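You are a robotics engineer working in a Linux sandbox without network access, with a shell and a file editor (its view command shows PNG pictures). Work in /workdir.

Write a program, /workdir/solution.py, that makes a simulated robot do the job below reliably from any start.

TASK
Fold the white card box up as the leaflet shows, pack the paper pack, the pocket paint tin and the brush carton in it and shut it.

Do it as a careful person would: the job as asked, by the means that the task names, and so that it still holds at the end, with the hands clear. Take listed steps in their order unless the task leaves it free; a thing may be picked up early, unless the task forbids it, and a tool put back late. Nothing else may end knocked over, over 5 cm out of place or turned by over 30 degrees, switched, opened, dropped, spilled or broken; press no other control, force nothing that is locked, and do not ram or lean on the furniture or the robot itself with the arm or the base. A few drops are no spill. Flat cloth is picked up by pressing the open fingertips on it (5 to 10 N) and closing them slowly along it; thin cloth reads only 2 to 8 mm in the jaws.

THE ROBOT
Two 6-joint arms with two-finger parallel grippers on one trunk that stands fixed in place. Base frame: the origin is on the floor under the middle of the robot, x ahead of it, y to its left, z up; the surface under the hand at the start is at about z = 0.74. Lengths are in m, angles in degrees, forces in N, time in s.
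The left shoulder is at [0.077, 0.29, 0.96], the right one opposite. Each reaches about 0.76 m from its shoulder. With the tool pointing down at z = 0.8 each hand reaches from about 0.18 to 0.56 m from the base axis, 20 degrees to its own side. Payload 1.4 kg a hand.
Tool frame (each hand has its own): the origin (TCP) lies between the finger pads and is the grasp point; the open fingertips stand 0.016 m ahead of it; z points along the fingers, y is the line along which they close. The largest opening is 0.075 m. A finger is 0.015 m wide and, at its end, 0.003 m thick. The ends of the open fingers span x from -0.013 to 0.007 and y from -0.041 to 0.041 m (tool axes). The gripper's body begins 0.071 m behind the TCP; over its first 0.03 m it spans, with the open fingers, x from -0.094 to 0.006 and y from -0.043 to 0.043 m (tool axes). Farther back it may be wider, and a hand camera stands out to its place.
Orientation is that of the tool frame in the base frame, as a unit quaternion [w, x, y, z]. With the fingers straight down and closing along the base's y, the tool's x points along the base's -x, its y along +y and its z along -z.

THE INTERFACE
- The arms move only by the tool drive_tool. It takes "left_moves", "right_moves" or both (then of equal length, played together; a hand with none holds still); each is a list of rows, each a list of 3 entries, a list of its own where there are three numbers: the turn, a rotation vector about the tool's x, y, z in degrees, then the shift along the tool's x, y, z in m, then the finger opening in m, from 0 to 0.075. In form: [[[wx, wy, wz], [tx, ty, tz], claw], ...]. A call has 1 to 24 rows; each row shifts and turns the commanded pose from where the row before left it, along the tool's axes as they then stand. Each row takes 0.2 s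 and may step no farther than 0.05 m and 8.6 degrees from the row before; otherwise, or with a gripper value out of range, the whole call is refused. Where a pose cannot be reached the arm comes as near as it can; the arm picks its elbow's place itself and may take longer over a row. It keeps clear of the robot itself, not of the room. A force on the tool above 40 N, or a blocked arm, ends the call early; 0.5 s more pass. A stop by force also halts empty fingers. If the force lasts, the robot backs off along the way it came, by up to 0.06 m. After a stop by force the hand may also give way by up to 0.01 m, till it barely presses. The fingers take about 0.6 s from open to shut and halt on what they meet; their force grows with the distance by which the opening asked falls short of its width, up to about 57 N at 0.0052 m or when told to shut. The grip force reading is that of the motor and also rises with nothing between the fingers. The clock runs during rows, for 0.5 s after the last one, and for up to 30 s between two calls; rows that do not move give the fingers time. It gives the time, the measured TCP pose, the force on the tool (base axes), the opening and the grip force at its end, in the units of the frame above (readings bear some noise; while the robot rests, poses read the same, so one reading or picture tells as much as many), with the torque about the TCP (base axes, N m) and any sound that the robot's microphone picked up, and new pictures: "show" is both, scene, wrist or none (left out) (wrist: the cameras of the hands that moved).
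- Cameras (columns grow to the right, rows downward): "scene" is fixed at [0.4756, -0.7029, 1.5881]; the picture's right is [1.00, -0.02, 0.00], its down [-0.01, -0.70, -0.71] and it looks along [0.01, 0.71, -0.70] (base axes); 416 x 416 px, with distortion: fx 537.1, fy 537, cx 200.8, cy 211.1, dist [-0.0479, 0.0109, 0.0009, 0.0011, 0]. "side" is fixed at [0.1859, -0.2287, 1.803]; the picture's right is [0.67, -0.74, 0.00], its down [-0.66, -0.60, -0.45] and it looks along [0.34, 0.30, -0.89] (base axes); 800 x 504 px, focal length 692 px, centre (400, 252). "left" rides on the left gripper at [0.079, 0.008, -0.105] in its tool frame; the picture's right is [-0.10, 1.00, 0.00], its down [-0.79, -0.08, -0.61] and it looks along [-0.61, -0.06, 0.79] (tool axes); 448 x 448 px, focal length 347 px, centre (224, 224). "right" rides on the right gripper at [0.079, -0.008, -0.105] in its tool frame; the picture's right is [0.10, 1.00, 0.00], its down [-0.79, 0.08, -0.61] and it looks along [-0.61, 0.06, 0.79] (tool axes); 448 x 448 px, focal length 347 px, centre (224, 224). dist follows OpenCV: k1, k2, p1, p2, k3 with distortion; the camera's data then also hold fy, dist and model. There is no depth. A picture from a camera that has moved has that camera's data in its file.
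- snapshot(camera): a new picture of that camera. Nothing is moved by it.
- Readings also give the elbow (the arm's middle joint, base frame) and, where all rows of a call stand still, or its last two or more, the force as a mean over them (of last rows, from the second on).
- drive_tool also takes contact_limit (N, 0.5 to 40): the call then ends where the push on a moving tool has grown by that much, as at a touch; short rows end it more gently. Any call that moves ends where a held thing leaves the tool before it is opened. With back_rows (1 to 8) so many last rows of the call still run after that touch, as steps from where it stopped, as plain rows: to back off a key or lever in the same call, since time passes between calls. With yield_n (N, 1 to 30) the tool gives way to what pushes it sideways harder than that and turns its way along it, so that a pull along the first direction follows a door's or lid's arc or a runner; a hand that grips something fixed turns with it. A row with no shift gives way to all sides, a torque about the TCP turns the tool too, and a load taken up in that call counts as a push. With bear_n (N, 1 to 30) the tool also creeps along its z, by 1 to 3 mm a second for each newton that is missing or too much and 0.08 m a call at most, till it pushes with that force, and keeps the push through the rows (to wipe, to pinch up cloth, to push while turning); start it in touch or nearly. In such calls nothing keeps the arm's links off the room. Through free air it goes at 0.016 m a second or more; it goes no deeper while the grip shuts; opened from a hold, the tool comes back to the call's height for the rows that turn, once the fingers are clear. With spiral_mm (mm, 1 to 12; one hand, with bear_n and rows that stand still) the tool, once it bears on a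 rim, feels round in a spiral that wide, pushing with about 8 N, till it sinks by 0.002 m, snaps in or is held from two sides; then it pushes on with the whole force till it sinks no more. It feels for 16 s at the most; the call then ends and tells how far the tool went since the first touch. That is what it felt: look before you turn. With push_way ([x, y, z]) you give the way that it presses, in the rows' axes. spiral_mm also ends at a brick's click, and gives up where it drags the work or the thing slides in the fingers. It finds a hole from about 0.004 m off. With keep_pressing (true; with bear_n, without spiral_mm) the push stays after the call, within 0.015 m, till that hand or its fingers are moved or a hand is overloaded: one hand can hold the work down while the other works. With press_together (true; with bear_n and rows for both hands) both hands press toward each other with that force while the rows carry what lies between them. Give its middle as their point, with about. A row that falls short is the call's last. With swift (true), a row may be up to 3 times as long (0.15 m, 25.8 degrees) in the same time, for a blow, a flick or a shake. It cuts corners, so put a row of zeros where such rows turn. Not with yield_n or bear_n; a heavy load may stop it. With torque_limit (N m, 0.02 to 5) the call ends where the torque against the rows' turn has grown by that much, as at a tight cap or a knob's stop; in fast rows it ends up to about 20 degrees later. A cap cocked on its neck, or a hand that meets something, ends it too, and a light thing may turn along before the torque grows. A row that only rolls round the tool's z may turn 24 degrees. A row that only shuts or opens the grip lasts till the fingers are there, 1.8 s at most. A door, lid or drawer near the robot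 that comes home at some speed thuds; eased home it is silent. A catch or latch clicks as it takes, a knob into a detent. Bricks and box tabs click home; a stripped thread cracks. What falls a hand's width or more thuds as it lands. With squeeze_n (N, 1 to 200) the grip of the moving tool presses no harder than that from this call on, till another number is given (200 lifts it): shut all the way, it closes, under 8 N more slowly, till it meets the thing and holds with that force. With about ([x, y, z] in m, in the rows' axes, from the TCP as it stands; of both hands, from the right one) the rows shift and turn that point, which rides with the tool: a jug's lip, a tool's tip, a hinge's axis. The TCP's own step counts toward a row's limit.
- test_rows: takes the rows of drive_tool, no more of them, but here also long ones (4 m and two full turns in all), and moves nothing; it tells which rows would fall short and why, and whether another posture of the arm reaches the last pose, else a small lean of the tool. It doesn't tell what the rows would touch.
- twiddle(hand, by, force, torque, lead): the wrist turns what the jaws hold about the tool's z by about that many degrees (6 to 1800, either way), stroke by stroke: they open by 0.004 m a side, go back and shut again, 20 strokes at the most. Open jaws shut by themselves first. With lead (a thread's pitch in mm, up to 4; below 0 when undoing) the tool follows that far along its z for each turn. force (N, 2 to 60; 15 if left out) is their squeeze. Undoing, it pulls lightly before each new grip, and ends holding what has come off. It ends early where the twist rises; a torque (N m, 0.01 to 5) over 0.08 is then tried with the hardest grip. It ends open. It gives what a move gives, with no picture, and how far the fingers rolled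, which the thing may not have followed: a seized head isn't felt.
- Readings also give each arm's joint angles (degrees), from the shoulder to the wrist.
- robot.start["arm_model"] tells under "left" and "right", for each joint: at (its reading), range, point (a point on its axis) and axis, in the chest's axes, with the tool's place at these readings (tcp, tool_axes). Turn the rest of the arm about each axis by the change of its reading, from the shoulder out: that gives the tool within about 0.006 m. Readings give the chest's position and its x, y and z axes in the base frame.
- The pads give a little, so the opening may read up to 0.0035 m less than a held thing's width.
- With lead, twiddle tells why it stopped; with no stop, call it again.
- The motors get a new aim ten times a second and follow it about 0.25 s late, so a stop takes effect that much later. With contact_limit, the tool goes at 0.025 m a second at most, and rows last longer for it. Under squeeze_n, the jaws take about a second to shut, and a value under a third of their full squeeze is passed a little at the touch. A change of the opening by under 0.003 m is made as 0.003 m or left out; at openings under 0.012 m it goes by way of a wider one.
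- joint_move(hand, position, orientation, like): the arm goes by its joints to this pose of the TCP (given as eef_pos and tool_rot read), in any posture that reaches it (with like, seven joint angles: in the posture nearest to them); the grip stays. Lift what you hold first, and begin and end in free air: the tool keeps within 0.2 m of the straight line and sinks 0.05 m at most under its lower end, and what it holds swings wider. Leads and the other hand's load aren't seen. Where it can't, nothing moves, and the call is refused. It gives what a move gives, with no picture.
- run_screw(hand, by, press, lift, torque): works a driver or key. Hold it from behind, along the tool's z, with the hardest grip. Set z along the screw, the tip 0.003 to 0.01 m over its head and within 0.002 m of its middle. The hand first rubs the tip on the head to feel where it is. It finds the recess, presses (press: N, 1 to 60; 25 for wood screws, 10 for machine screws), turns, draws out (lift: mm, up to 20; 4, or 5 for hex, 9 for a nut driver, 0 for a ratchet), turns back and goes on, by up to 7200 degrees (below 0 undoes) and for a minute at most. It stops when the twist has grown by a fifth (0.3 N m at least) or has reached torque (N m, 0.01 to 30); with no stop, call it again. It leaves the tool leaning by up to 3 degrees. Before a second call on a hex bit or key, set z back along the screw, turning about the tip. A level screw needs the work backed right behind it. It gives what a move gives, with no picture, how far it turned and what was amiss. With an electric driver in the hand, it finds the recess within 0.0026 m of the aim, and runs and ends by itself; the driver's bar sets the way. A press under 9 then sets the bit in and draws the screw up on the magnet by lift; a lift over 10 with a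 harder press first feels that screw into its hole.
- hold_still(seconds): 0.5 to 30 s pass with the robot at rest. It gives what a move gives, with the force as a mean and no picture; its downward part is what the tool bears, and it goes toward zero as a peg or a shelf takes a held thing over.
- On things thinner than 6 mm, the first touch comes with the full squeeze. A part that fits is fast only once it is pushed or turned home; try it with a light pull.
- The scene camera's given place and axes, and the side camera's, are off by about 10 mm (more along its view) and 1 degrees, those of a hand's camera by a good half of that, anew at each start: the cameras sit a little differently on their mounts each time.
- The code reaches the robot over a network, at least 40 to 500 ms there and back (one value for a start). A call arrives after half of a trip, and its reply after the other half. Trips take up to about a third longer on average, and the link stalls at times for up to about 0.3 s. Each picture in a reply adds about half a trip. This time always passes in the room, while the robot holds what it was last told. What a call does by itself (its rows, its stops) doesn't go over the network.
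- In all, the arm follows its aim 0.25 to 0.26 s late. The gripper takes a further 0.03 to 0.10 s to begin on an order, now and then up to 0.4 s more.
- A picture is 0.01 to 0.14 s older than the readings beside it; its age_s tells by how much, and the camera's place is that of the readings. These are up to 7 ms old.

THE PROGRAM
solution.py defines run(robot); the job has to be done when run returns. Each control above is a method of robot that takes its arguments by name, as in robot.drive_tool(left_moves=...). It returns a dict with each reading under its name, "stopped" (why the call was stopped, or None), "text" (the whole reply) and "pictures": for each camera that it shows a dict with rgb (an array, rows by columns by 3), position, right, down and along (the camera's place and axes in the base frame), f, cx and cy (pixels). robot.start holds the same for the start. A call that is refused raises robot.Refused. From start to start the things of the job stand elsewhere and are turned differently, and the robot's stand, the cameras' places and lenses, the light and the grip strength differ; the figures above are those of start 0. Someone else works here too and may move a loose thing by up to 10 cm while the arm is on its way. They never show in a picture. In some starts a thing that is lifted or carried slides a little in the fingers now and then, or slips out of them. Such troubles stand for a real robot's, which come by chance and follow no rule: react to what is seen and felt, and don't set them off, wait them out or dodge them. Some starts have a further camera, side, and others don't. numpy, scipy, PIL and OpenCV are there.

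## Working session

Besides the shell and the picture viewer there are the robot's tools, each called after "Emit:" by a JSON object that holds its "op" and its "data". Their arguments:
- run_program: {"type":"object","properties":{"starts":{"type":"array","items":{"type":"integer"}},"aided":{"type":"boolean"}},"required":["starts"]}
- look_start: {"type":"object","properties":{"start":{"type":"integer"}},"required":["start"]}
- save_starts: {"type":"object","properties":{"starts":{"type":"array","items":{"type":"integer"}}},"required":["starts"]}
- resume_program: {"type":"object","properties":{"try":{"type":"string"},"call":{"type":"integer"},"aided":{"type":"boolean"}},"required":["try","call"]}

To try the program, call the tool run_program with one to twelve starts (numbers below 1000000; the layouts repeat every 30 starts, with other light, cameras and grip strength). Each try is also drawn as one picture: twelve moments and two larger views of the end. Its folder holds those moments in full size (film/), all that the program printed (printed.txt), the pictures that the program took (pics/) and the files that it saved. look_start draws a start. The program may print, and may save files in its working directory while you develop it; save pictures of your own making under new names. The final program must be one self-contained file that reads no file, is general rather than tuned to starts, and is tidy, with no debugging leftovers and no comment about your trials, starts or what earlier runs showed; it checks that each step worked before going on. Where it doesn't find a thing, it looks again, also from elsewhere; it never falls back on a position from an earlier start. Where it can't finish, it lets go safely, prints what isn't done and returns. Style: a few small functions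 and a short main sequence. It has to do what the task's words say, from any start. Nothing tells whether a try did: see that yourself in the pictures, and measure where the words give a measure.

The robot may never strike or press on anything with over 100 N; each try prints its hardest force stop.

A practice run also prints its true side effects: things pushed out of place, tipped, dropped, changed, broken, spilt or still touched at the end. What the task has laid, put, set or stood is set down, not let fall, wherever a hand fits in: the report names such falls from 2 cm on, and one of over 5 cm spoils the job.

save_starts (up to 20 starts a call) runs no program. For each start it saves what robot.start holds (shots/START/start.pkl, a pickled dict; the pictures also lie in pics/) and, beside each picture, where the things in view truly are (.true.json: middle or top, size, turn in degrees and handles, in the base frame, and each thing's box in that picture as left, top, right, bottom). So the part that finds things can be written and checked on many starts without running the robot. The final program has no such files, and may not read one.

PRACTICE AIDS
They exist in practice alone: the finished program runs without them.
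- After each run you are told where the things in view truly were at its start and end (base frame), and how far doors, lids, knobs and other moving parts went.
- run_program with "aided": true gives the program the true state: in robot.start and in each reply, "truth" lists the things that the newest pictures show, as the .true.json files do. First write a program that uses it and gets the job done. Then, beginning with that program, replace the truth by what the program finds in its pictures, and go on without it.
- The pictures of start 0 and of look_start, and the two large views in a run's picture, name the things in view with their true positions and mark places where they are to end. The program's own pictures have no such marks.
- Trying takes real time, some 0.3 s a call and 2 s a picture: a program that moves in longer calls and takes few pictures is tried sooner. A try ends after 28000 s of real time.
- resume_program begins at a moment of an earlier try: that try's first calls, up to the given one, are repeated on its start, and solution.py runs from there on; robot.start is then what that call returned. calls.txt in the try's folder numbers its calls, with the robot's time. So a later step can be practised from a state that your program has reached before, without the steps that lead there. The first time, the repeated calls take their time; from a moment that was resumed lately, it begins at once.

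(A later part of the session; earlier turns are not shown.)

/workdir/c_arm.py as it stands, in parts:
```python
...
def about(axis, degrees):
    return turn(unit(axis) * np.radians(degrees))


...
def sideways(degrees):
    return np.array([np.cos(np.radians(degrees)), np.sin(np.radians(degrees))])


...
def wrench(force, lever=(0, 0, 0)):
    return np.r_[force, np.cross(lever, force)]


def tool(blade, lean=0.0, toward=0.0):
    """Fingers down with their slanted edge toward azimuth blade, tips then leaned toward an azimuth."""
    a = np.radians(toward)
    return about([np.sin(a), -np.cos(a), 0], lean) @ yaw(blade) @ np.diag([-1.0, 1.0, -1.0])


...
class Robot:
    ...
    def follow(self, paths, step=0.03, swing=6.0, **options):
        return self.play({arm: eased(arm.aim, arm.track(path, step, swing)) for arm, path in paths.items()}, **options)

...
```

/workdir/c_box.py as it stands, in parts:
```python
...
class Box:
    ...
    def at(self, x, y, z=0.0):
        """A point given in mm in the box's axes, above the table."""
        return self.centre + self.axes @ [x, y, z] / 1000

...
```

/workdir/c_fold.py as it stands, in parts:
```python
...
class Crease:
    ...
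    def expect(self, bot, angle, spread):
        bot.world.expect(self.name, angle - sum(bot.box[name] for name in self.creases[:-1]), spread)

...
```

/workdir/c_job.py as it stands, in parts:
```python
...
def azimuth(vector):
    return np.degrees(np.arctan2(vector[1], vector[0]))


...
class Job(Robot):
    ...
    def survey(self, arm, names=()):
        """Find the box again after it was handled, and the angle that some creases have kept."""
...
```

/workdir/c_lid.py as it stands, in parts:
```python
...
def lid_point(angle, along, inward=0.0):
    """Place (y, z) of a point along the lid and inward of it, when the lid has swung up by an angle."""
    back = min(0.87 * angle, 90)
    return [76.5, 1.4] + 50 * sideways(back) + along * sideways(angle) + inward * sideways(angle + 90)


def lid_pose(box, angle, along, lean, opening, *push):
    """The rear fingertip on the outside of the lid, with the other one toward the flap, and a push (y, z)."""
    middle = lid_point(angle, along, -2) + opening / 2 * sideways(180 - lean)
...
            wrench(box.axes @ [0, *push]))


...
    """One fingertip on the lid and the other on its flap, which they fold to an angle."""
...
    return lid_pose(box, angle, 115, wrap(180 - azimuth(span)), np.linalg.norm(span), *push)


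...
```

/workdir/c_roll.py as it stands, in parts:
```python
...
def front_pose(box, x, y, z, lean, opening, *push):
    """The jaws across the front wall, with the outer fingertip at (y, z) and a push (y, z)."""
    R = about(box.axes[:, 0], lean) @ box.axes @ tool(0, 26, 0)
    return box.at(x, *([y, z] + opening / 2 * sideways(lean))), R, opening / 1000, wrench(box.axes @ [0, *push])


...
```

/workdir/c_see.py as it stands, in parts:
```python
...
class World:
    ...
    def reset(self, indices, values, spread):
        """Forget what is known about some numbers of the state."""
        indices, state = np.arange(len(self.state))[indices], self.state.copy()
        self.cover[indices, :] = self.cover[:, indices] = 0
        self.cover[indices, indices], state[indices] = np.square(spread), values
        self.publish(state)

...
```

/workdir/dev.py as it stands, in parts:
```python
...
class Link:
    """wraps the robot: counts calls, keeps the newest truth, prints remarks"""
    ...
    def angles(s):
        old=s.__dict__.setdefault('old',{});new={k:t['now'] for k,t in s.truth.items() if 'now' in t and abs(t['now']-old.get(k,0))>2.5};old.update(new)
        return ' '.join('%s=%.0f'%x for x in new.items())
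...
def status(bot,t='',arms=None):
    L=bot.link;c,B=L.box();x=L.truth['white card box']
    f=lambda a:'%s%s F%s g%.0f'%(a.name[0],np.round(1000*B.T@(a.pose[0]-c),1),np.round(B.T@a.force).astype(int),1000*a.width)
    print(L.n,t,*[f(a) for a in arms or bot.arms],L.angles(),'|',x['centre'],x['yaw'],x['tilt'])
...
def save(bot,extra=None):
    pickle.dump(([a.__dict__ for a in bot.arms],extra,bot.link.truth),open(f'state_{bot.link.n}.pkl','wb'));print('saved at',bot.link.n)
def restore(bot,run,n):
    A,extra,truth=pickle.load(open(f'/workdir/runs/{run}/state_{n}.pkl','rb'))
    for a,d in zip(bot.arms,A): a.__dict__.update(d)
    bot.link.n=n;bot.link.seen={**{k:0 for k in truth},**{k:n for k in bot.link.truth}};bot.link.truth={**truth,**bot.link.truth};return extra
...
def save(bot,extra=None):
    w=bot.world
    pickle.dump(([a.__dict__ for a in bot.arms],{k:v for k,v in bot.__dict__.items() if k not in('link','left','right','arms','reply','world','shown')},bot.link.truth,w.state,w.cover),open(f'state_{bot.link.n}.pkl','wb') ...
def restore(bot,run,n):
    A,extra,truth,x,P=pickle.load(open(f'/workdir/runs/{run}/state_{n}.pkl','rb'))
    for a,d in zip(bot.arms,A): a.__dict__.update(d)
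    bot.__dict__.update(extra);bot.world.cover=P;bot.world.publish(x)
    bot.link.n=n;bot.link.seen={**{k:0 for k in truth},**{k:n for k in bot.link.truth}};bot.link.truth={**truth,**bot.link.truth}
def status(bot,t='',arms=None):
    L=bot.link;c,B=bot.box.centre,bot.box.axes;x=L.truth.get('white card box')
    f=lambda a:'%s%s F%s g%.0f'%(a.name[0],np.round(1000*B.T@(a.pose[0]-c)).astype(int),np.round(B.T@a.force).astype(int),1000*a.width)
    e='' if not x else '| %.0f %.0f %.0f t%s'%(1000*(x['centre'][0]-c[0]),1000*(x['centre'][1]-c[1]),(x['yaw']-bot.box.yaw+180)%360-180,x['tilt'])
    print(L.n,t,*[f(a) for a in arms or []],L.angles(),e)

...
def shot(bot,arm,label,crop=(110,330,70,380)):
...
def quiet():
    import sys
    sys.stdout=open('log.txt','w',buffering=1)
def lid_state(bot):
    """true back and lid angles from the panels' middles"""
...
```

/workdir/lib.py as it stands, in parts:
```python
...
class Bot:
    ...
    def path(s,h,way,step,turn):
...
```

```bash
cd /workdir && cat c_roll.py c_lid.py dev.py solution.py
```

```text
from c_fold import *
from dev import shot, save

# ---------------------------------------------------------------- the rolled front wall


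def front_pose(box, x, y, z, lean, opening, *push):
    """The jaws across the front wall, with the outer fingertip at (y, z) and a push (y, z)."""
    R = about(box.axes[:, 0], lean) @ box.axes @ tool(0, 26, 0)
    return box.at(x, *([y, z] + opening / 2 * sideways(lean))), R, opening / 1000, wrench(box.axes @ [0, *push])


def raising(box):
    """The outer finger gets under the front wall and swings it up."""
    start, keys = max(box["front"], 0), []
    for angle in np.linspace(start, 83, 10):
        along, normal = sideways(180 - angle), sideways(90 - angle)
        y, z = [-70.5, -5.6] + np.interp(angle, [0, 45], [57, 51]) * along - 1.4 * normal
        force = np.interp(angle - start, [0, 15], [0, 4]) * normal - 2 * along * (angle < 50)
        keys.append([np.interp(angle, [35, 83], [-8, -35]), min(y, -83), max(z, 2), np.interp(angle, [45, 83], [46, 54]), 75, *force])
    x, y, z = keys[0][:3]
    return [front_pose(box, *key) for key in [[x, y - 30, z + 10, 25, 75, 0, 0], [x, y - 18, z - 2, 46, 75, 0, 0]] + keys]


def rolling(box):
    """The inner fingertip takes the inner wall over and down."""
    keys = [[-84, 42, 55, 60, 3, 0], [-84, 42, 55, 47, 2, 0], [-88, 36, 48, 45, 0, -4], [-94, 32, 35, 45, -2, -7],
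            [-98, 30, 22, 42, -3, -8], [-98, 27, 12, 36, -3, -10], [-93, 22, 8, 28, -2, -8], [-86, 20, 6, 18, 0, -4]]
    return [front_pose(box, -35, *key) for key in keys]


def lift_front(bot):
    """Draw the front wall up by the inner wall, so that it stays clear of the table."""
    arm = bot.right

    def pose(front, opening, above=0, lift=0):
        y, z = [-76.5, 1.4] + 55 * sideways(180 - front) + [0, 27 + above]
        return front_pose(bot.box, -8, y - opening / 2, z, 0, opening, 0, lift)

    bot.travel(arm, *front_pose(bot.box, -8, -178, 85, 0, 75, 0, 0)[:3], 0.085)
    bot.survey(arm); shot(bot, arm, 'above')
    bot.follow({arm: [front_pose(bot.box, -8, -178, z, 0, 75, 0, 0) for z in (85, 28)]}, step=0.015)
    bot.follow({arm: [pose(0, 30)] * 2 + [pose(0, 0)] * 3}); status(bot, 'pinched', [arm])
    if arm.width < 0.001:
        raise Failed("the inner wall was missed")
    bot.follow({arm: [pose(15, 0, 0, 3), pose(30, 0, 0, 5), pose(45, 0, 0, 6)] + [()] * 5}, step=0.008)
    status(bot, 'lifted', [arm])
    bot.follow({arm: [pose(30, 0), pose(17, 0)] + [pose(17, 40)] * 3}, step=0.008)
    bot.world.expect("front", 17, 4); status(bot, 'lowered', [arm])


def roll_front(bot):
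    """Swing the front wall up over the ears and take the inner wall down inside, ending with the jaws on both."""
    left, right = bot.arms
    axes = bot.box.axes
    bot.pin(left, bot.box.at(20, 25, 2.8), axes @ tool(0, 25, -70), axes @ [0, -2, -22], axes @ [0.004, -0.012, 0])
    lift_front(bot); save(bot)
    path = raising(bot.box)
    bot.follow({right: path[:2]}, step=0.01, swing=4); status(bot, 'behind', [right]); shot(bot, right, 'behind')
    bot.follow({right: path[2:]}, step=0.007, swing=2)
    status(bot, 'raised', [right, left]); shot(bot, right, 'raised'); save(bot)
    bot.guide(right, rolling(bot.box), (5, 9)); shot(bot, right, 'down')
    bot.follow({right: [front_pose(bot.box, -35, -76, 18, 2, 0, 0, -3)] * 3}, step=0.01)
    status(bot, 'clamped', [right, left])
    if right.width < 0.006:
        raise Failed("the inner wall did not roll in")


def seat_front(bot):
    """Press the rolled wall down while the other hand works its tabs toward their slots, till they click."""
    left, right = bot.arms
    box = bot.box
    R, y = box.axes @ tool(90, 23, -120), box.local(right.pose[0])[1]
    bot.follow({left: [(None, None, None, FREE), (box.at(20, 25, 20),), (box.at(35, 35, 95),), (box.at(50, 20, 95), R),
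                       (box.at(60, y, 80),)]}, step=0.02)
    for shift in (-2, -6, 2, -10, 6):
        bot.move(right, None, None, 0.012, FREE)
        bot.follow({left: [(box.at(60, y + shift, 70),), (box.at(60, y + shift, 53), R, None, wrench(-8 * UP))]}, step=0.006)
        status(bot, 'on strip', [left])
        on_top = box.local(left.pose[0])[2] > 46
        if on_top:
            bot.move(left, push=wrench(-26 * UP), swing=3)
            for opening in (0.016, 0.02):
                bot.follow({right: [(None, None, 0.0)] * 4 + [(None, None, opening)] * 4}); status(bot, 'wiggle', [left, right])
        bot.follow({left: [(None, None, None, FREE), (box.at(60, y + shift, 80),)]}, step=0.01)
        if on_top and bot.clicks >= 2:
            break
    else:
        raise Failed("the front wall's tabs did not click home")
    for name in ("left side", "right side", "left front ear", "right front ear", "front", "top", "inner"):
        bot.world.expect(name, 89.5, 1)
    bot.follow({right: [(None, None, 0.0)] * 3 + [(None, None, None, wrench(-12 * UP))]})
from c_roll import *

# ---------------------------------------------------------------- the lid


def lid_point(angle, along, inward=0.0):
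    """Place (y, z) of a point along the lid and inward of it, when the lid has swung up by an angle."""
    back = min(0.87 * angle, 90)
    return [76.5, 1.4] + 50 * sideways(back) + along * sideways(angle) + inward * sideways(angle + 90)


def lid_pose(box, angle, along, lean, opening, *push):
    """The rear fingertip on the outside of the lid, with the other one toward the flap, and a push (y, z)."""
    middle = lid_point(angle, along, -2) + opening / 2 * sideways(180 - lean)
    return (box.at(20, *middle), about(box.axes[:, 0], -lean) @ box.axes @ tool(0, 15, 0), opening / 1000,
            wrench(box.axes @ [0, *push]))


def lift_lid(bot):
    """Draw the lid up by a wing, so that it stays clear of the table."""
    arm = bot.left

    def pose(angle, opening, above=0):
        R = about(bot.box.axes[:, 0], angle - 10) @ bot.box.axes @ tool(-90)
        return bot.box.at(82.1, *lid_point(angle, 105, 20 + above)), R, opening

    bot.travel(arm, *pose(0, 0.05, 60), 0.08)
    bot.survey(arm)
    bot.follow({arm: [pose(0, 0.04, 60), pose(0, 0.04)]}, step=0.015)
    bot.follow({arm: [pose(0, 0.0)] * 4}); status(bot, 'pinched', [arm])
    bot.follow({arm: [pose(angle, 0.0) for angle in np.linspace(0, 55, 12)] + [()] * 5}, step=0.015); status(bot, 'lifted', [arm])
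    bot.follow({arm: [pose(angle, 0.0) for angle in np.linspace(55, 17, 8)] + [pose(17, 0.04)] * 3 + [pose(17, 0.04, 50)]}, step=0.015)
    bot.world.expect("back", 17, 5); status(bot, 'let go', [arm])


def corner_pose(box, angle, flap, radius, *push):
    """One fingertip on the lid and the other on its flap, which they fold to an angle."""
    span = 28 * sideways(angle) + radius * sideways(angle + flap) + 2 * sideways(angle + 90) - 1.4 * sideways(angle + flap + 90)
    return lid_pose(box, angle, 115, wrap(180 - azimuth(span)), np.linalg.norm(span), *push)


def clamp_pose(box, y, z, lean, opening, down=0):
    """The jaws across the left end of the front wall, where the wrist is out of the lid's way."""
    return box.at(-58, y, z), about(box.axes[:, 0], lean) @ box.axes @ tool(0, 32, 0), opening / 1000, wrench(-down * UP)
import pickle, numpy as np
np.set_printoptions(precision=4,suppress=True,linewidth=200)
SHORT={'left side':'L','right side':'R','left back ear':'LB','right back ear':'RB','left front ear':'LF','right front ear':'RF','back wall':'back','front wall':'front','wall top':'top','inner wall':'inner','lid':'lid','lid flap':'flap','left lid wing':'LW','right lid wing':'RW'}
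class Link:
    """wraps the robot: counts calls, keeps the newest truth, prints remarks"""
    def __init__(s,robot,n=0):
        s.r=robot;s.start=robot.start;s.Refused=robot.Refused;s.n=n;s.truth={};s.seen={};s.note(robot.start)
    def note(s,r):
        for t in r.get('truth') or []:
            k=t['name'].replace('white card box ','');k=SHORT.get(k,k);s.truth[k]=t;s.seen[k]=s.n
    def __getattr__(s,name):
        def call(**kw):
            s.n+=1;r=getattr(s.r,name)(**kw);s.note(r)
            if r['stopped']: print('  STOP',s.n,r['stopped'][:200])
            if name!='test_rows':
              for l in r['text'].split('\n'):
                if any(w in l for w in('short','sound','heard','click','thud')): print('  !',s.n,l[:220])
            return r
        return call
    def angles(s):
        old=s.__dict__.setdefault('old',{});new={k:t['now'] for k,t in s.truth.items() if 'now' in t and abs(t['now']-old.get(k,0))>2.5};old.update(new)
        return ' '.join('%s=%.0f'%x for x in new.items())
    def box(s):
        t=s.truth['white card box'];c=np.array(t['centre']);c[2]=0.74
        a=np.radians(t['yaw']);return c,np.array([[np.cos(a),-np.sin(a),0],[np.sin(a),np.cos(a),0],[0,0,1]])
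def status(bot,t='',arms=None):
    L=bot.link;c,B=L.box();x=L.truth['white card box']
    f=lambda a:'%s%s F%s g%.0f'%(a.name[0],np.round(1000*B.T@(a.pose[0]-c),1),np.round(B.T@a.force).astype(int),1000*a.width)
    print(L.n,t,*[f(a) for a in arms or bot.arms],L.angles(),'|',x['centre'],x['yaw'],x['tilt'])
def snap(bot,*cams):
    for c in cams: r=bot.link.snapshot(camera=c)
    return r['pictures'].get(c)
def save(bot,extra=None):
    pickle.dump(([a.__dict__ for a in bot.arms],extra,bot.link.truth),open(f'state_{bot.link.n}.pkl','wb'));print('saved at',bot.link.n)
def restore(bot,run,n):
    A,extra,truth=pickle.load(open(f'/workdir/runs/{run}/state_{n}.pkl','rb'))
    for a,d in zip(bot.arms,A): a.__dict__.update(d)
    bot.link.n=n;bot.link.seen={**{k:0 for k in truth},**{k:n for k in bot.link.truth}};bot.link.truth={**truth,**bot.link.truth};return extra
CAL18={'left':[-1.4,1.4,-1.,3.9,-1.,-0.6,-0.02,-0.4,1.04,0.7,-0.1,-0.4,5.5,-2,-1.7],'right':[0.2,2.,-1.1,1.3,2.2,0.7,-0.09,-0.02,0.2,-0.2,0.1,0.7,-8.6,-1.3,3.5]}
def draw(w,p,scale=1):
    import cv2
    px,n,free,_,_=w.linearise(p,w.state);im=cv2.resize(p.rgb[...,::-1].copy(),None,fx=scale,fy=scale)
    for u,k,f in zip((px+0.5)*scale-0.5,n,free):
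        cv2.line(im,tuple(np.rint(u*16).astype(int)),tuple(np.rint((u+2*k)*16).astype(int)),(0,0,255) if f else (255,0,0),1,cv2.LINE_AA,4)
    return im
import os,time
START=int(os.getcwd().split('start')[-1]) if 'start' in os.getcwd() else -1
def save(bot,extra=None):
    w=bot.world
    pickle.dump(([a.__dict__ for a in bot.arms],{k:v for k,v in bot.__dict__.items() if k not in('link','left','right','arms','reply','world','shown')},bot.link.truth,w.state,w.cover),open(f'state_{bot.link.n}.pkl','wb'));print('saved at',bot.link.n)
def restore(bot,run,n):
    A,extra,truth,x,P=pickle.load(open(f'/workdir/runs/{run}/state_{n}.pkl','rb'))
    for a,d in zip(bot.arms,A): a.__dict__.update(d)
    bot.__dict__.update(extra);bot.world.cover=P;bot.world.publish(x)
    bot.link.n=n;bot.link.seen={**{k:0 for k in truth},**{k:n for k in bot.link.truth}};bot.link.truth={**truth,**bot.link.truth}
def status(bot,t='',arms=None):
    L=bot.link;c,B=bot.box.centre,bot.box.axes;x=L.truth.get('white card box')
    f=lambda a:'%s%s F%s g%.0f'%(a.name[0],np.round(1000*B.T@(a.pose[0]-c)).astype(int),np.round(B.T@a.force).astype(int),1000*a.width)
    e='' if not x else '| %.0f %.0f %.0f t%s'%(1000*(x['centre'][0]-c[0]),1000*(x['centre'][1]-c[1]),(x['yaw']-bot.box.yaw+180)%360-180,x['tilt'])
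    print(L.n,t,*[f(a) for a in arms or []],L.angles(),e)

def felt(a):
    """force that the tip exerts, from the joint errors"""
    G=a.give(a.q)[:,:3];e=getattr(a,'sent',a.q)-a.q;W=1/np.array([0.35,1.25,0.8,0.55,0.7,0.6])
    return np.linalg.lstsq(G*W[:,None],e*W,rcond=None)[0]
def status(bot,t='',arms=None):
    L=bot.link;c,B=bot.box.centre,bot.box.axes;x=L.truth.get('white card box')
    i=lambda v:','.join('%.0f'%k for k in v)
    f=lambda a:'%s(%s)F(%s)g%.0f'%(a.name[0],i(1000*B.T@(a.pose[0]-c)),i(B.T@felt(a)),1000*a.width)
    e='' if not x else '| %.0f %.0f %.0f t%s'%(1000*(x['centre'][0]-c[0]),1000*(x['centre'][1]-c[1]),(x['yaw']-bot.box.yaw+180)%360-180,x['tilt'])
    print(L.n,t,*[f(a) for a in arms or []],L.angles(),e)
def sync(bot,spread=3):
    """feed the true crease angles"""
    M={'L':'left side','R':'right side','LB':'left back ear','RB':'right back ear','LF':'left front ear','RF':'right front ear','LW':'left wing','RW':'right wing'}
    for k,t in bot.link.truth.items():
        n=M.get(k,k)
        if 'now' in t and n in NAMES: bot.world.expect(n,t['now'],spread if abs(t['now'])>3 else 0.5)
from c_box import NAMES

LOG=[]
def logtau(bot,a):
    from c_arm import cross,TIP
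    r=bot.reply;tip,R,pts,ax=a.forward(a.q);tcp=tip-R@TIP
    tau=cross(ax,tcp-pts)@np.array(r[a.name+'_ft_force'])+ax@np.array(r[a.name+'_wrist_torque'])
    LOG.append((tau,a.sent-a.q,a.q));pickle.dump(LOG,open('tau.pkl','wb'))
def lean(bot,a,c):
    z=a.pose[1][:,2];return np.degrees(np.arctan2(z@c.out,-z[2]))

KEY={'left side':'L','right side':'R','left back ear':'LB','right back ear':'RB','left front ear':'LF','right front ear':'RF','left wing':'LW','right wing':'RW'}
def true_angle(bot,n): return bot.link.truth.get(KEY.get(n,n),{}).get('now',np.nan)
def check(bot,pictures,names,shares):
    import cv2
    w=bot.world
    print(bot.link.n,'see',*['%s %.0f/%.0f'%(KEY.get(n,n),bot.box[n],true_angle(bot,n)) for n in names],'at %.0f %.0f %.0f'%tuple(w.state[w.PLACE]),np.round(shares,1) if min(shares)<0.6 else '')
    for p in pictures: cv2.imwrite('see_%03d_%s.jpg'%(bot.link.n,p.name),draw(w,p))
    pickle.dump((pictures,w.state,w.cover,names,[true_angle(bot,n) for n in NAMES]),open('see_%03d.pkl'%bot.link.n,'wb'))
    if FIX:
        for n in names:
            if abs(bot.box[n]-true_angle(bot,n))>6: w.expect(n,true_angle(bot,n),2)
FIX=False

def restore_see(bot,run,n,base=('016_start18',18)):
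    """state from a survey's pickle"""
    restore(bot,*base)
    P,x,C,names,tr=pickle.load(open(f'/workdir/runs/{run}/see_{n:03d}.pkl','rb'))
    getattr(bot,P[0].name).__dict__.update(P[0].arm.__dict__)
    bot.world.cover=C;bot.world.publish(x);bot.link.n=n
SHOTS=[]
def shot(bot,arm,label,crop=(110,330,70,380)):
    import cv2
    from mont import mont
    name=arm if isinstance(arm,str) else arm.name
    p=bot.picture(name);p.calibrate(bot.world.state[bot.world.PARTS[name]])
    im=draw(bot.world,p)
    if p.arm and crop: im=im[crop[0]:crop[1],crop[2]:crop[3]]
    SHOTS.append((im,'%d %s %s'%(bot.link.n,label,'')))
    mont([s[0] for s in SHOTS],'shots.png',4 if im.shape[1]<450 else 2,1.0,[s[1] for s in SHOTS])
def quiet():
    import sys
    sys.stdout=open('log.txt','w',buffering=1)
def lid_state(bot):
    """true back and lid angles from the panels' middles"""
    L=bot.link
    for c in ('side',): L.snapshot(camera=c)
    x=L.truth['white card box'];c,B=L.box()
    out=[]
    for k in('back','lid','flap','LW','RW'):
        if k in L.truth: out.append('%s%s %.0f %s'%(k,'' if L.seen[k]>=L.n-1 else '?',L.truth[k]['now'],np.round(1000*B.T@(np.array(L.truth[k]['centre'])-c))[1:].astype(int) if k in('back','lid','flap') else ''))
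    print('     ',*out)
import sys; sys.path.insert(0,'/workdir')
from c_lid import *
from dev import *
def run(robot):
    quiet()
    bot=Job(Link(robot));left,right=bot.arms;w=bot.world
    restore(bot,'083_start18',453);bot.link.angles()
    w.reset(w.PLACE,w.state[w.PLACE]+[-3,-7,-3],2)
    box=bot.box
    bot.follow({left:[corner_pose(box,*k) for k in [(115,76,24,0,-3),(125,76,24,0,-2.5)]]+[lid_pose(box,135,115,22,50,0,-2),lid_pose(box,148,115,12,66,0,-2)]},step=0.008); status(bot,'rear',[left]); lid_state(bot); shot(bot,left,'rear'); save(bot)
    for k in [(148,60,35),(148,70,33),(148,80,31),(148,92,28),(148,104,25),(148,115,22),(158,115,22)]:
        bot.follow({left:[corner_pose(box,*k,0,-2)]},step=0.008); status(bot,str(k)+'gf%.0f'%left.grip,[left]); shot(bot,left,str(k))
```

```bash
cd /workdir && cat >> c_lid.py <<'EOF'


def notch_pose(box, angle, gap=0, ahead=0, down=3, along=52):
    """One fingertip behind the back wall, pushing ahead, and the other pressing down on the lid."""
    rear, front = np.array([78 + gap, 40]), lid_point(angle, along, -2)
    lever = box.axes @ [0, *(front - rear)] / 2000
    return (box.at(20, *(front + rear) / 2), about(box.axes[:, 0], azimuth(rear - front)) @ box.axes @ tool(0, 15, 0),
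            2 * np.linalg.norm(lever),
            wrench(-ahead * box.axes[:, 1], -lever) + wrench(box.axes @ [0, *down * sideways(angle + 90)], lever))


def tuck_pose(box, angle, flap, force=0, off=0):
    """The shut fingertips on the outside of the flap, pushing it in."""
    inward = sideways(angle + flap + 90)
    y, z = lid_point(angle, 143) + 27 * sideways(angle + flap) - (2 + off) * inward
    return front_pose(box, 10, y, z, 50, 0, *force * inward)
EOF
cat > solution.py <<'EOF'
import sys; sys.path.insert(0,'/workdir')
from c_lid import *
from dev import *
def run(robot):
    quiet()
    bot=Job(Link(robot));left,right=bot.arms;w=bot.world
    restore(bot,'083_start18',453);bot.link.angles()
    w.reset(w.PLACE,w.state[w.PLACE]+[-3,-7,-3],2)
    box=bot.box
    def front_on(angle,along,lean):
        tip,R,o,p=lid_pose(box,angle,along,lean,75,0,-2.5)
        return tip-box.axes@[0,*0.075*sideways(180-lean)],R,o,p
    bot.follow({left:[corner_pose(box,*k) for k in [(115,76,24,0,-3),(125,76,24,0,-2.5)]]+[lid_pose(box,135,115,22,50,0,-2),lid_pose(box,145,110,42,75,0,-2),lid_pose(box,145,55,42,75,0,-2.5)]},step=0.008); status(bot,'slid',[left]); lid_state(bot)
    bot.follow({left:[front_on(142,125,32),front_on(142,58,32)]},step=0.008); status(bot,'slid2',[left]); lid_state(bot)
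    bot.follow({left:[notch_pose(box,150,16),notch_pose(box,150)]},step=0.008); status(bot,'notch',[left]); lid_state(bot)
    w.expect('back',88,2);w.expect('lid',62,6);w.expect('flap',62,5)
    bot.survey(right,('lid','flap')); shot(bot,right,'front',None); shot(bot,left,'notch',None); save(bot)
    box=bot.box;a=box['back']+box['lid'];f=box['flap'];print(a,f)
    bot.follow({right:[tuck_pose(box,a,f,0,40),tuck_pose(box,a,f,0,10)],left:[notch_pose(box,150)]},step=0.015); status(bot,'near',bot.arms); shot(bot,right,'near',None)
    for al,fl in [(a,f+5),(154,80),(157,95),(160,103),(164,103),(168,100)]:
        F=(fl-55)*0.17
        bot.follow({right:[tuck_pose(box,al,fl,F)],left:[notch_pose(box,al,0,F*sideways(al+fl+90)[0])]},step=0.006,swing=3); status(bot,str((al,fl)),bot.arms); lid_state(bot); shot(bot,right,str((al,fl)),None)
    save(bot)
    bot.follow({right:[tuck_pose(box,166,100,0,5),tuck_pose(box,160,90,0,40)],left:[notch_pose(box,172,0,0,7),notch_pose(box,181,2,0,18)]},step=0.006,swing=3); status(bot,'pressed',bot.arms); lid_state(bot); shot(bot,right,'pressed',None)
    bot.follow({left:[notch_pose(box,180,8,0,0),(box.at(20,60,120),)]},step=0.008); status(bot,'free',bot.arms); lid_state(bot); shot(bot,right,'free',None)
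    bot.link.hold_still(seconds=20); lid_state(bot); shot(bot,right,'later',None)
EOF
```

```text
(no output)
```

Emit:
{"op": "resume_program", "data": {"try": "083_start18", "call": 453, "aided": true}}

```text
start 18: the program ran to its end; ended at 908 s after 39 calls; force stops 0; side effects: kit box lid is still touched; picture: runs/085_start18/film.png
truly, at the start (base frame, m): white card box middle [0.425, 0.082, 0.741], turned 0.0 degrees; paper pack middle [0.293, -0.107, 0.748], turned 147.0 degrees; white card box inside top [0.425, 0.083, 0.743], turned 0.0 degrees; pocket paint tin middle [0.311, -0.221, 0.749], turned -162.0 degrees; brush carton middle [0.585, -0.137, 0.748], turned -134.0 degrees; white card box left side middle [0.313, 0.081, 0.741], turned to 0.0 degrees (shut 90.0, open 0.0); white card box left back ear middle [0.313, 0.182, 0.741], turned to 0.0 degrees (shut 90.0, open 0.0); white card box left front ear middle [0.313, -0.021, 0.741], turned to -0.0 degrees (shut 90.0, open 0.0); white card box back wall middle [0.424, 0.183, 0.741], turned to -0.0 degrees (shut 90.0, open 0.0); white card box front wall middle [0.425, -0.02, 0.741], turned to -0.0 degrees (shut 90.0, open 0.0); white card box wall top middle [0.425, -0.049, 0.741], turned to -0.0 degrees (shut 90.0, open 0.0); white card box left lid wing middle [0.323, 0.283, 0.741], turned to 0.0 degrees (shut 90.0, open 0.0); white card box inner wall middle [0.425, -0.077, 0.741], turned to -0.0 degrees (shut 90.0, open 0.0); white card box lid middle [0.424, 0.28, 0.741], turned to 0.0 degrees (shut 90.0, open 0.0); white card box right side middle [0.536, 0.082, 0.741], turned to 0.0 degrees (shut 90.0, open 0.0); white card box right back ear middle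 [0.536, 0.183, 0.741], turned to 0.0 degrees (shut 90.0, open 0.0)
truly, at the end (base frame, m): white card box middle [0.389, 0.129, 0.742], turned -10.0 degrees; paper pack middle [0.293, -0.107, 0.748], turned 147.0 degrees; white card box inside top [0.39, 0.131, 0.743], turned -10.0 degrees; pocket paint tin middle [0.311, -0.221, 0.749], turned -162.0 degrees; brush carton middle [0.585, -0.137, 0.748], turned -134.0 degrees; white card box wall top middle [0.377, 0.057, 0.792], turned to 75.6 degrees (shut 90.0, open 0.0); white card box lid middle [0.401, 0.195, 0.849], turned to 56.1 degrees (shut 90.0, open 0.0); white card box front wall middle [0.376, 0.054, 0.767], turned to 89.6 degrees (shut 90.0, open 0.0); white card box inner wall middle [0.377, 0.061, 0.769], turned to 103.3 degrees (shut 90.0, open 0.0); white card box right lid wing middle [0.479, 0.163, 0.843], turned to 89.8 degrees (shut 90.0, open 0.0); white card box lid flap middle [0.393, 0.152, 0.93], turned to 3.7 degrees (shut 90.0, open 0.0); white card box left lid wing middle [0.316, 0.192, 0.843], turned to 87.1 degrees (shut 90.0, open 0.0); white card box back wall middle [0.405, 0.217, 0.764], turned to 61.7 degrees (shut 90.0, open 0.0); white card box right back ear middle [0.46, 0.192, 0.767], turned to 89.2 degrees (shut 90.0, open 0.0); white card box left back ear middle [0.344, 0.212, 0.767], turned to 88.4 degrees (shut 90.0, open 0.0); white card box right side middle [0.475, 0.114, 0.767], turned to 89.2 degrees (shut 90.0, open 0.0)
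truly, parts that move: white card box left side turns from 90 (shut) to 0 (open) degrees: 0 at the start, 0 to 89.2 on the way, 89.2 at the end; white card box left back ear turns from 90 (shut) to 0 (open) degrees: 0 at the start, 0 to 88.4 on the way, 88.4 at the end; white card box left front ear turns from 90 (shut) to 0 (open) degrees: -0 at the start, -0 to -0 on the way, -0 at the end; white card box back wall turns from 90 (shut) to 0 (open) degrees: -0 at the start, -0 to 90.5 on the way, 61.7 at the end; white card box front wall turns from 90 (shut) to 0 (open) degrees: -0 at the start, -0 to 89.6 on the way, 89.6 at the end; white card box wall top turns from 90 (shut) to 0 (open) degrees: -0 at the start, -0 to 75.7 on the way, 75.6 at the end; white card box left lid wing turns from 90 (shut) to 0 (open) degrees: 0 at the start, 0 to 87.8 on the way, 87.1 at the end; white card box inner wall turns from 90 (shut) to 0 (open) degrees: -0 at the start, -0 to 103.3 on the way, 103.3 at the end
```

```bash
cd /workdir && cat runs/085_start18/log.txt
```

```text
454 slid l(16,4,105)F(-1,2,1)g75 lid=57 flap=60 | 13 -4 -1 t0
      back 90 [76 27] lid 57 [15 90] flap 60 [-63 118] LW 87  RW 90 
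456 slid2 l(16,63,66)F(0,2,2)g75 lid=53 | 13 -4 -1 t0
      back 90 [76 27] lid 53 [19 94] flap 60 [-57 128] LW 87  RW 90 
458 notch l(16,55,56)F(1,1,1)g60 lid=62 | 13 -4 -1 t0
      back 90 [76 27] lid 62 [13 84] flap 60 [-68 106] LW 87  RW 90 
461 see lid 67/62 flap 59/60 at 379 164 -4 [0.5 0.4 0.6 0.7]
saved at 463
154.6295231806788 58.693529568744786
464 near l(18,55,55)F(0,-1,-3)g60 r(7,-83,104)F(2,4,-2)g0  | 15 -2 -1 t0
466 (np.float64(154.6295231806788), np.float64(63.693529568744786)) l(18,52,54)F(1,-2,-3)g60 r(6,-82,87)F(2,6,-4)g0 lid=68 flap=67 | 14 -3 -1 t0
      back 90 [76 27] lid 68 [ 9 77] flap 67 [-72  88] LW 87  RW 90 
469 (154, 80) l(16,51,54)F(-1,-1,2)g60 r(3,-73,81)F(1,6,-3)g0 flap=84 | 12 -2 -2 t0
      back 90 [76 27] lid 69 [10 77] flap 85 [-66  84] LW 87  RW 90 
472 (157, 95) l(12,40,56)F(0,-5,-3)g60 r(-0,-63,75)F(1,6,-1)g0 flap=123 | 7 -12 -2 t0
      back 89 [77 27] lid 69 [11 78] flap 124 [-51  84] LW 87  RW 90 
475 (160, 103) l(11,29,61)F(0,-4,-4)g60 r(1,-49,83)F(1,5,-1)g0 lid=62 flap=151 | 6 -22 -2 t0
      back 90 [76 27] lid 62 [13 85] flap 152 [-39 101] LW 87  RW 90 
478 (164, 103) l(11,27,62)F(1,-5,-6)g57 r(0,-47,79)F(-1,-1,4)g0  | 5 -25 -3 t0
      back 90 [77 27] lid 62 [13 85] flap 153 [-38 102] LW 87  RW 90 
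481 (168, 100) l(11,26,61)F(1,-4,-6)g57 r(0,-49,68)F(-1,-0,3)g0 lid=65 flap=148 | 5 -25 -3 t0
      back 90 [76 27] lid 66 [10 81] flap 148 [-43  92] LW 87  RW 90 
saved at 483
484 pressed l(8,46,45)F(0,4,-18)g57 r(2,-118,69)F(-1,-3,5)g0 back=87 lid=92 RB=90 flap=-22 | 6 -13 -2 t0
      back 87 [77 27] lid 92 [ 7 52] flap -25 [-82  62] LW 88  RW 90 
487 free l(20,61,116)F(-2,2,8)g63 r(4,-113,77)F(-1,-3,4)g0 back=62 lid=56 flap=4 | 11 -35 -6 t0
      back 62 [89 24] lid 56 [ 67 109] flap 4 [ 23 190] LW 87  RW 90 
      back 62 [89 24] lid 56 [ 67 109] flap 4 [ 23 190] LW 87  RW 90 
```

View /workdir/runs/085_start18/shots.png

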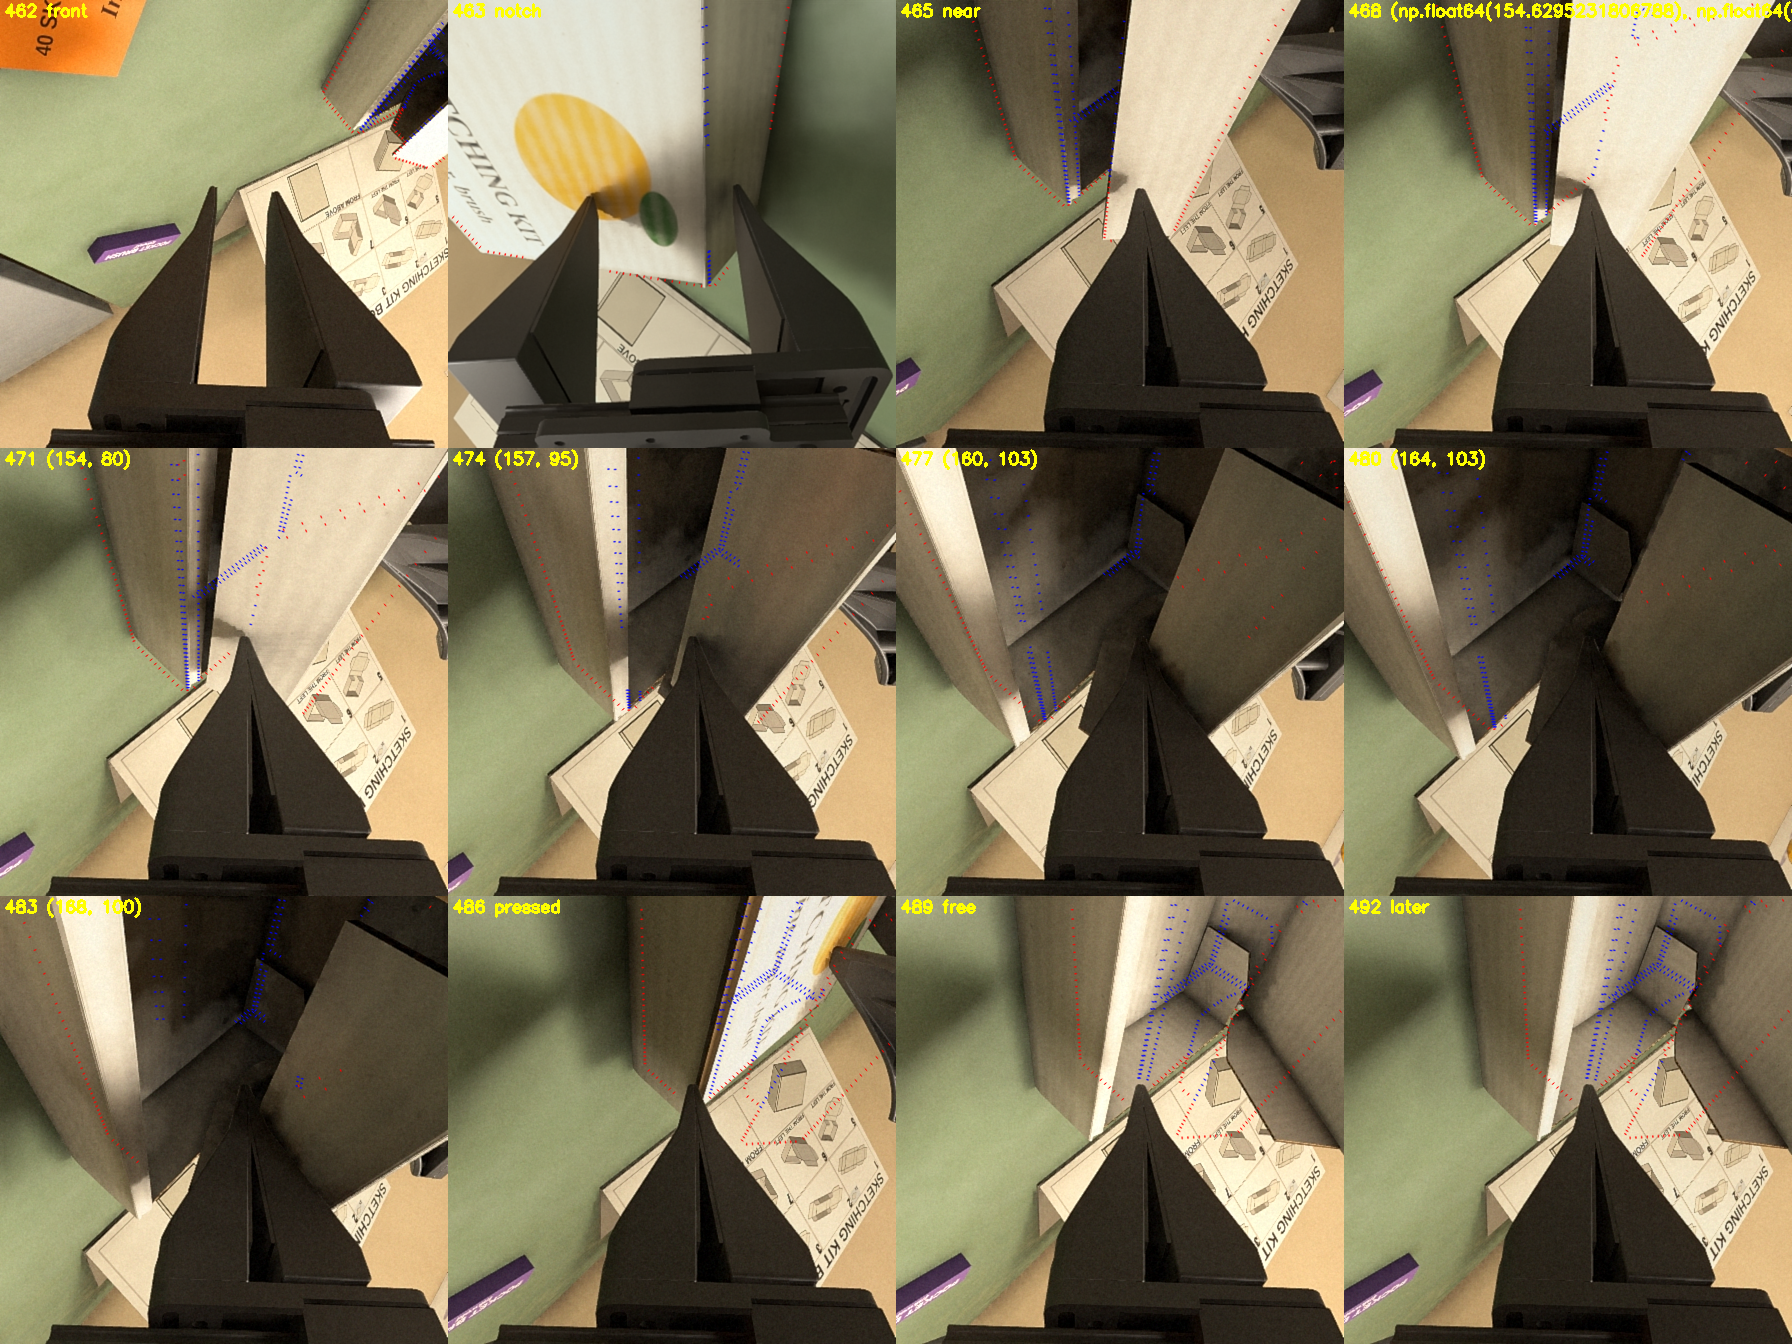

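```bash
cd /workdir && cat > solution.py <<'EOF'
import sys; sys.path.insert(0,'/workdir')
from c_lid import *
from dev import *
def run(robot):
    quiet()
    bot=Job(Link(robot));left,right=bot.arms;w=bot.world
    restore(bot,'085_start18',463);bot.link.angles()
    box=bot.box
    bot.follow({right:[front_pose(box,-20,-135,125,50,0,0,0)]},step=0.015)
    w.expect('lid',62,6);w.expect('flap',62,5)
    bot.survey(right,('lid','flap')); shot(bot,right,'front',None); save(bot)
    box=bot.box;a=box['back']+box['lid'];f=box['flap'];print(a,f)
    bot.follow({right:[tuck_pose(box,a,f,0,30),tuck_pose(box,a,f,0,10)],left:[notch_pose(box,150)]},step=0.015); status(bot,'near',bot.arms); shot(bot,right,'near',None)
    for al,fl in [(a,f+5),(154,80),(157,95),(160,103),(164,103),(168,100)]:
        F=(fl-55)*0.1
        bot.follow({right:[tuck_pose(box,al,fl,F)],left:[notch_pose(box,al,0,0.4*F*sideways(al+fl+90)[0])]},step=0.006,swing=3); status(bot,'%.0f %.0f'%(al,fl),bot.arms); lid_state(bot); shot(bot,right,'%.0f %.0f'%(al,fl),None)
    save(bot)
    bot.follow({right:[front_pose(box,10,-72,60,50,0,0,0),front_pose(box,10,-120,75,50,0,0,0)],left:[notch_pose(box,170,0,0,6)]},step=0.006,swing=3); status(bot,'off',bot.arms); lid_state(bot)
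    bot.follow({left:[notch_pose(box,181,2,0,18)]},step=0.006,swing=3); status(bot,'pressed',bot.arms); lid_state(bot); shot(bot,right,'pressed',None)
    bot.follow({left:[notch_pose(box,180,8,0,0),(box.at(20,60,120),)]},step=0.008); status(bot,'free',bot.arms); lid_state(bot); shot(bot,right,'free',None)
    bot.link.hold_still(seconds=20); lid_state(bot); shot(bot,right,'later',None)
EOF
```

```text
(no output)
```

Emit:
{"op": "resume_program", "data": {"try": "085_start18", "call": 463, "aided": true}}

```text
start 18: the program ran to its end; ended at 915 s after 35 calls; force stops 0; side effects: kit box lid is still touched; picture: runs/086_start18/film.png
truly, at the start (base frame, m): white card box middle [0.425, 0.082, 0.741], turned 0.0 degrees; paper pack middle [0.293, -0.107, 0.748], turned 147.0 degrees; white card box inside top [0.425, 0.083, 0.743], turned 0.0 degrees; pocket paint tin middle [0.311, -0.221, 0.749], turned -162.0 degrees; brush carton middle [0.585, -0.137, 0.748], turned -134.0 degrees; white card box left side middle [0.313, 0.081, 0.741], turned to 0.0 degrees (shut 90.0, open 0.0); white card box left back ear middle [0.313, 0.182, 0.741], turned to 0.0 degrees (shut 90.0, open 0.0); white card box left front ear middle [0.313, -0.021, 0.741], turned to -0.0 degrees (shut 90.0, open 0.0); white card box back wall middle [0.424, 0.183, 0.741], turned to -0.0 degrees (shut 90.0, open 0.0); white card box front wall middle [0.425, -0.02, 0.741], turned to -0.0 degrees (shut 90.0, open 0.0); white card box wall top middle [0.425, -0.049, 0.741], turned to -0.0 degrees (shut 90.0, open 0.0); white card box left lid wing middle [0.323, 0.283, 0.741], turned to 0.0 degrees (shut 90.0, open 0.0); white card box inner wall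 middle [0.425, -0.077, 0.741], turned to -0.0 degrees (shut 90.0, open 0.0); white card box lid middle [0.424, 0.28, 0.741], turned to 0.0 degrees (shut 90.0, open 0.0); white card box right side middle [0.536, 0.082, 0.741], turned to 0.0 degrees (shut 90.0, open 0.0); white card box right back ear middle [0.536, 0.183, 0.741], turned to 0.0 degrees (shut 90.0, open 0.0)
truly, at the end (base frame, m): white card box middle [0.383, 0.134, 0.742], turned -6.0 degrees; paper pack middle [0.293, -0.107, 0.748], turned 147.0 degrees; pocket paint tin middle [0.311, -0.221, 0.749], turned -162.0 degrees; brush carton middle [0.585, -0.137, 0.748], turned -134.0 degrees; white card box wall top middle [0.375, 0.061, 0.792], turned to 75.6 degrees (shut 90.0, open 0.0); white card box lid middle [0.39, 0.2, 0.849], turned to 56.8 degrees (shut 90.0, open 0.0); white card box front wall middle [0.375, 0.058, 0.767], turned to 89.6 degrees (shut 90.0, open 0.0); white card box inner wall middle [0.375, 0.065, 0.769], turned to 103.3 degrees (shut 90.0, open 0.0); white card box right lid wing middle [0.469, 0.173, 0.842], turned to 89.9 degrees (shut 90.0, open 0.0); white card box lid flap middle [0.384, 0.146, 0.917], turned to 46.5 degrees (shut 90.0, open 0.0); white card box left lid wing middle [0.305, 0.19, 0.842], turned to 87.1 degrees (shut 90.0, open 0.0); white card box back wall middle [0.392, 0.222, 0.764], turned to 61.6 degrees (shut 90.0, open 0.0); white card box right back ear middle [0.449, 0.201, 0.767], turned to 89.2 degrees (shut 90.0, open 0.0); white card box left back ear middle [0.332, 0.214, 0.767], turned to 88.3 degrees (shut 90.0, open 0.0); white card box right side middle [0.469, 0.125, 0.767], turned to 88.9 degrees (shut 90.0, open 0.0); white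 card box left side middle [0.296, 0.143, 0.767], turned to 88.8 degrees (shut 90.0, open 0.0)
truly, parts that move: white card box left side turns from 90 (shut) to 0 (open) degrees: 0 at the start, 0 to 88.8 on the way, 88.8 at the end; white card box left back ear turns from 90 (shut) to 0 (open) degrees: 0 at the start, 0 to 88.3 on the way, 88.3 at the end; white card box left front ear turns from 90 (shut) to 0 (open) degrees: -0 at the start, -0 to -0 on the way, -0 at the end; white card box back wall turns from 90 (shut) to 0 (open) degrees: -0 at the start, -0 to 90.6 on the way, 61.6 at the end; white card box front wall turns from 90 (shut) to 0 (open) degrees: -0 at the start, -0 to 89.6 on the way, 89.6 at the end; white card box wall top turns from 90 (shut) to 0 (open) degrees: -0 at the start, -0 to 75.7 on the way, 75.6 at the end; white card box left lid wing turns from 90 (shut) to 0 (open) degrees: 0 at the start, 0 to 87.6 on the way, 87.1 at the end; white card box inner wall turns from 90 (shut) to 0 (open) degrees: -0 at the start, -0 to 103.3 on the way, 103.3 at the end
```

```bash
cd /workdir && cat runs/086_start18/log.txt
```

```text
466 see lid 72/62 flap 24/60 at 365 167 -4 [0.4 0.5 0.5 0. ]
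saved at 467
160.19529459293955 24.07306207267044
468 near l(19,53,57)F(-0,2,2)g60 r(8,-88,105)F(2,4,-3)g0  | 17 -7 1 t0
470 160 29 l(17,52,53)F(1,-1,-5)g60 r(16,-79,112)F(2,4,-2)g0 lid=70 | 17 -7 1 t0
      back 90 [76 27] lid 70 [ 9 75] flap 60 [-74  85] LW 87  RW 90 
473 154 80 l(13,54,51)F(-1,1,4)g60 r(6,-68,92)F(1,5,-5)g0 lid=74 | 15 -2 1 t0
      back 89 [77 27] lid 74 [ 9 72] flap 60 [-75  78] LW 87  RW 90 
476 157 95 l(13,55,49)F(1,-3,-3)g60 r(6,-63,82)F(2,6,-2)g0 back=86 lid=82 | 14 2 1 t0
      back 86 [78 27] lid 82 [10 66] flap 60 [-73  66] LW 87  RW 90 
479 160 103 l(14,57,48)F(1,-5,-4)g60 r(7,-61,75)F(2,9,-3)g0 lid=84 | 16 5 1 t0
      back 87 [78 27] lid 84 [ 9 63] flap 60 [-74  58] LW 87  RW 90 
482 164 103 l(15,59,48)F(1,-5,-5)g57 r(9,-59,71)F(-1,0,3)g0 flap=49 | 18 6 1 t0
      back 87 [78 27] lid 87 [ 8 59] flap 49 [-78  54] LW 87  RW 90 
485 168 100 l(16,59,47)F(1,-5,-7)g57 r(9,-57,69)F(-0,1,1)g0 lid=88 flap=38 | 18 7 1 t0
      back 88 [77 27] lid 88 [ 7 57] flap 39 [-81  52] LW 88  RW 90 
saved at 487
488 off l(15,57,47)F(1,-2,-8)g57 r(10,-119,73)F(-2,-5,4)g0 back=91 lid=85 | 18 6 1 t0
      back 91 [76 27] lid 85 [ 4 56] flap 38 [-84  50] LW 88  RW 90 
490 pressed l(14,59,48)F(1,1,-23)g57 r(10,-119,73)F(-2,-6,4)g0 flap=29 | 18 6 1 t0
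      back 91 [76 27] lid 86 [ 4 55] flap 29 [-86  50] LW 88  RW 90 
493 free l(19,63,116)F(-2,1,8)g63 r(10,-119,73)F(-2,-6,4)g0 back=62 lid=57 flap=46 | 18 -33 -2 t0
      back 62 [88 24] lid 57 [ 66 109] flap 46 [ 12 177] LW 87  RW 90 
      back 62 [88 24] lid 57 [ 66 109] flap 46 [ 12 177] LW 87  RW 90 
```

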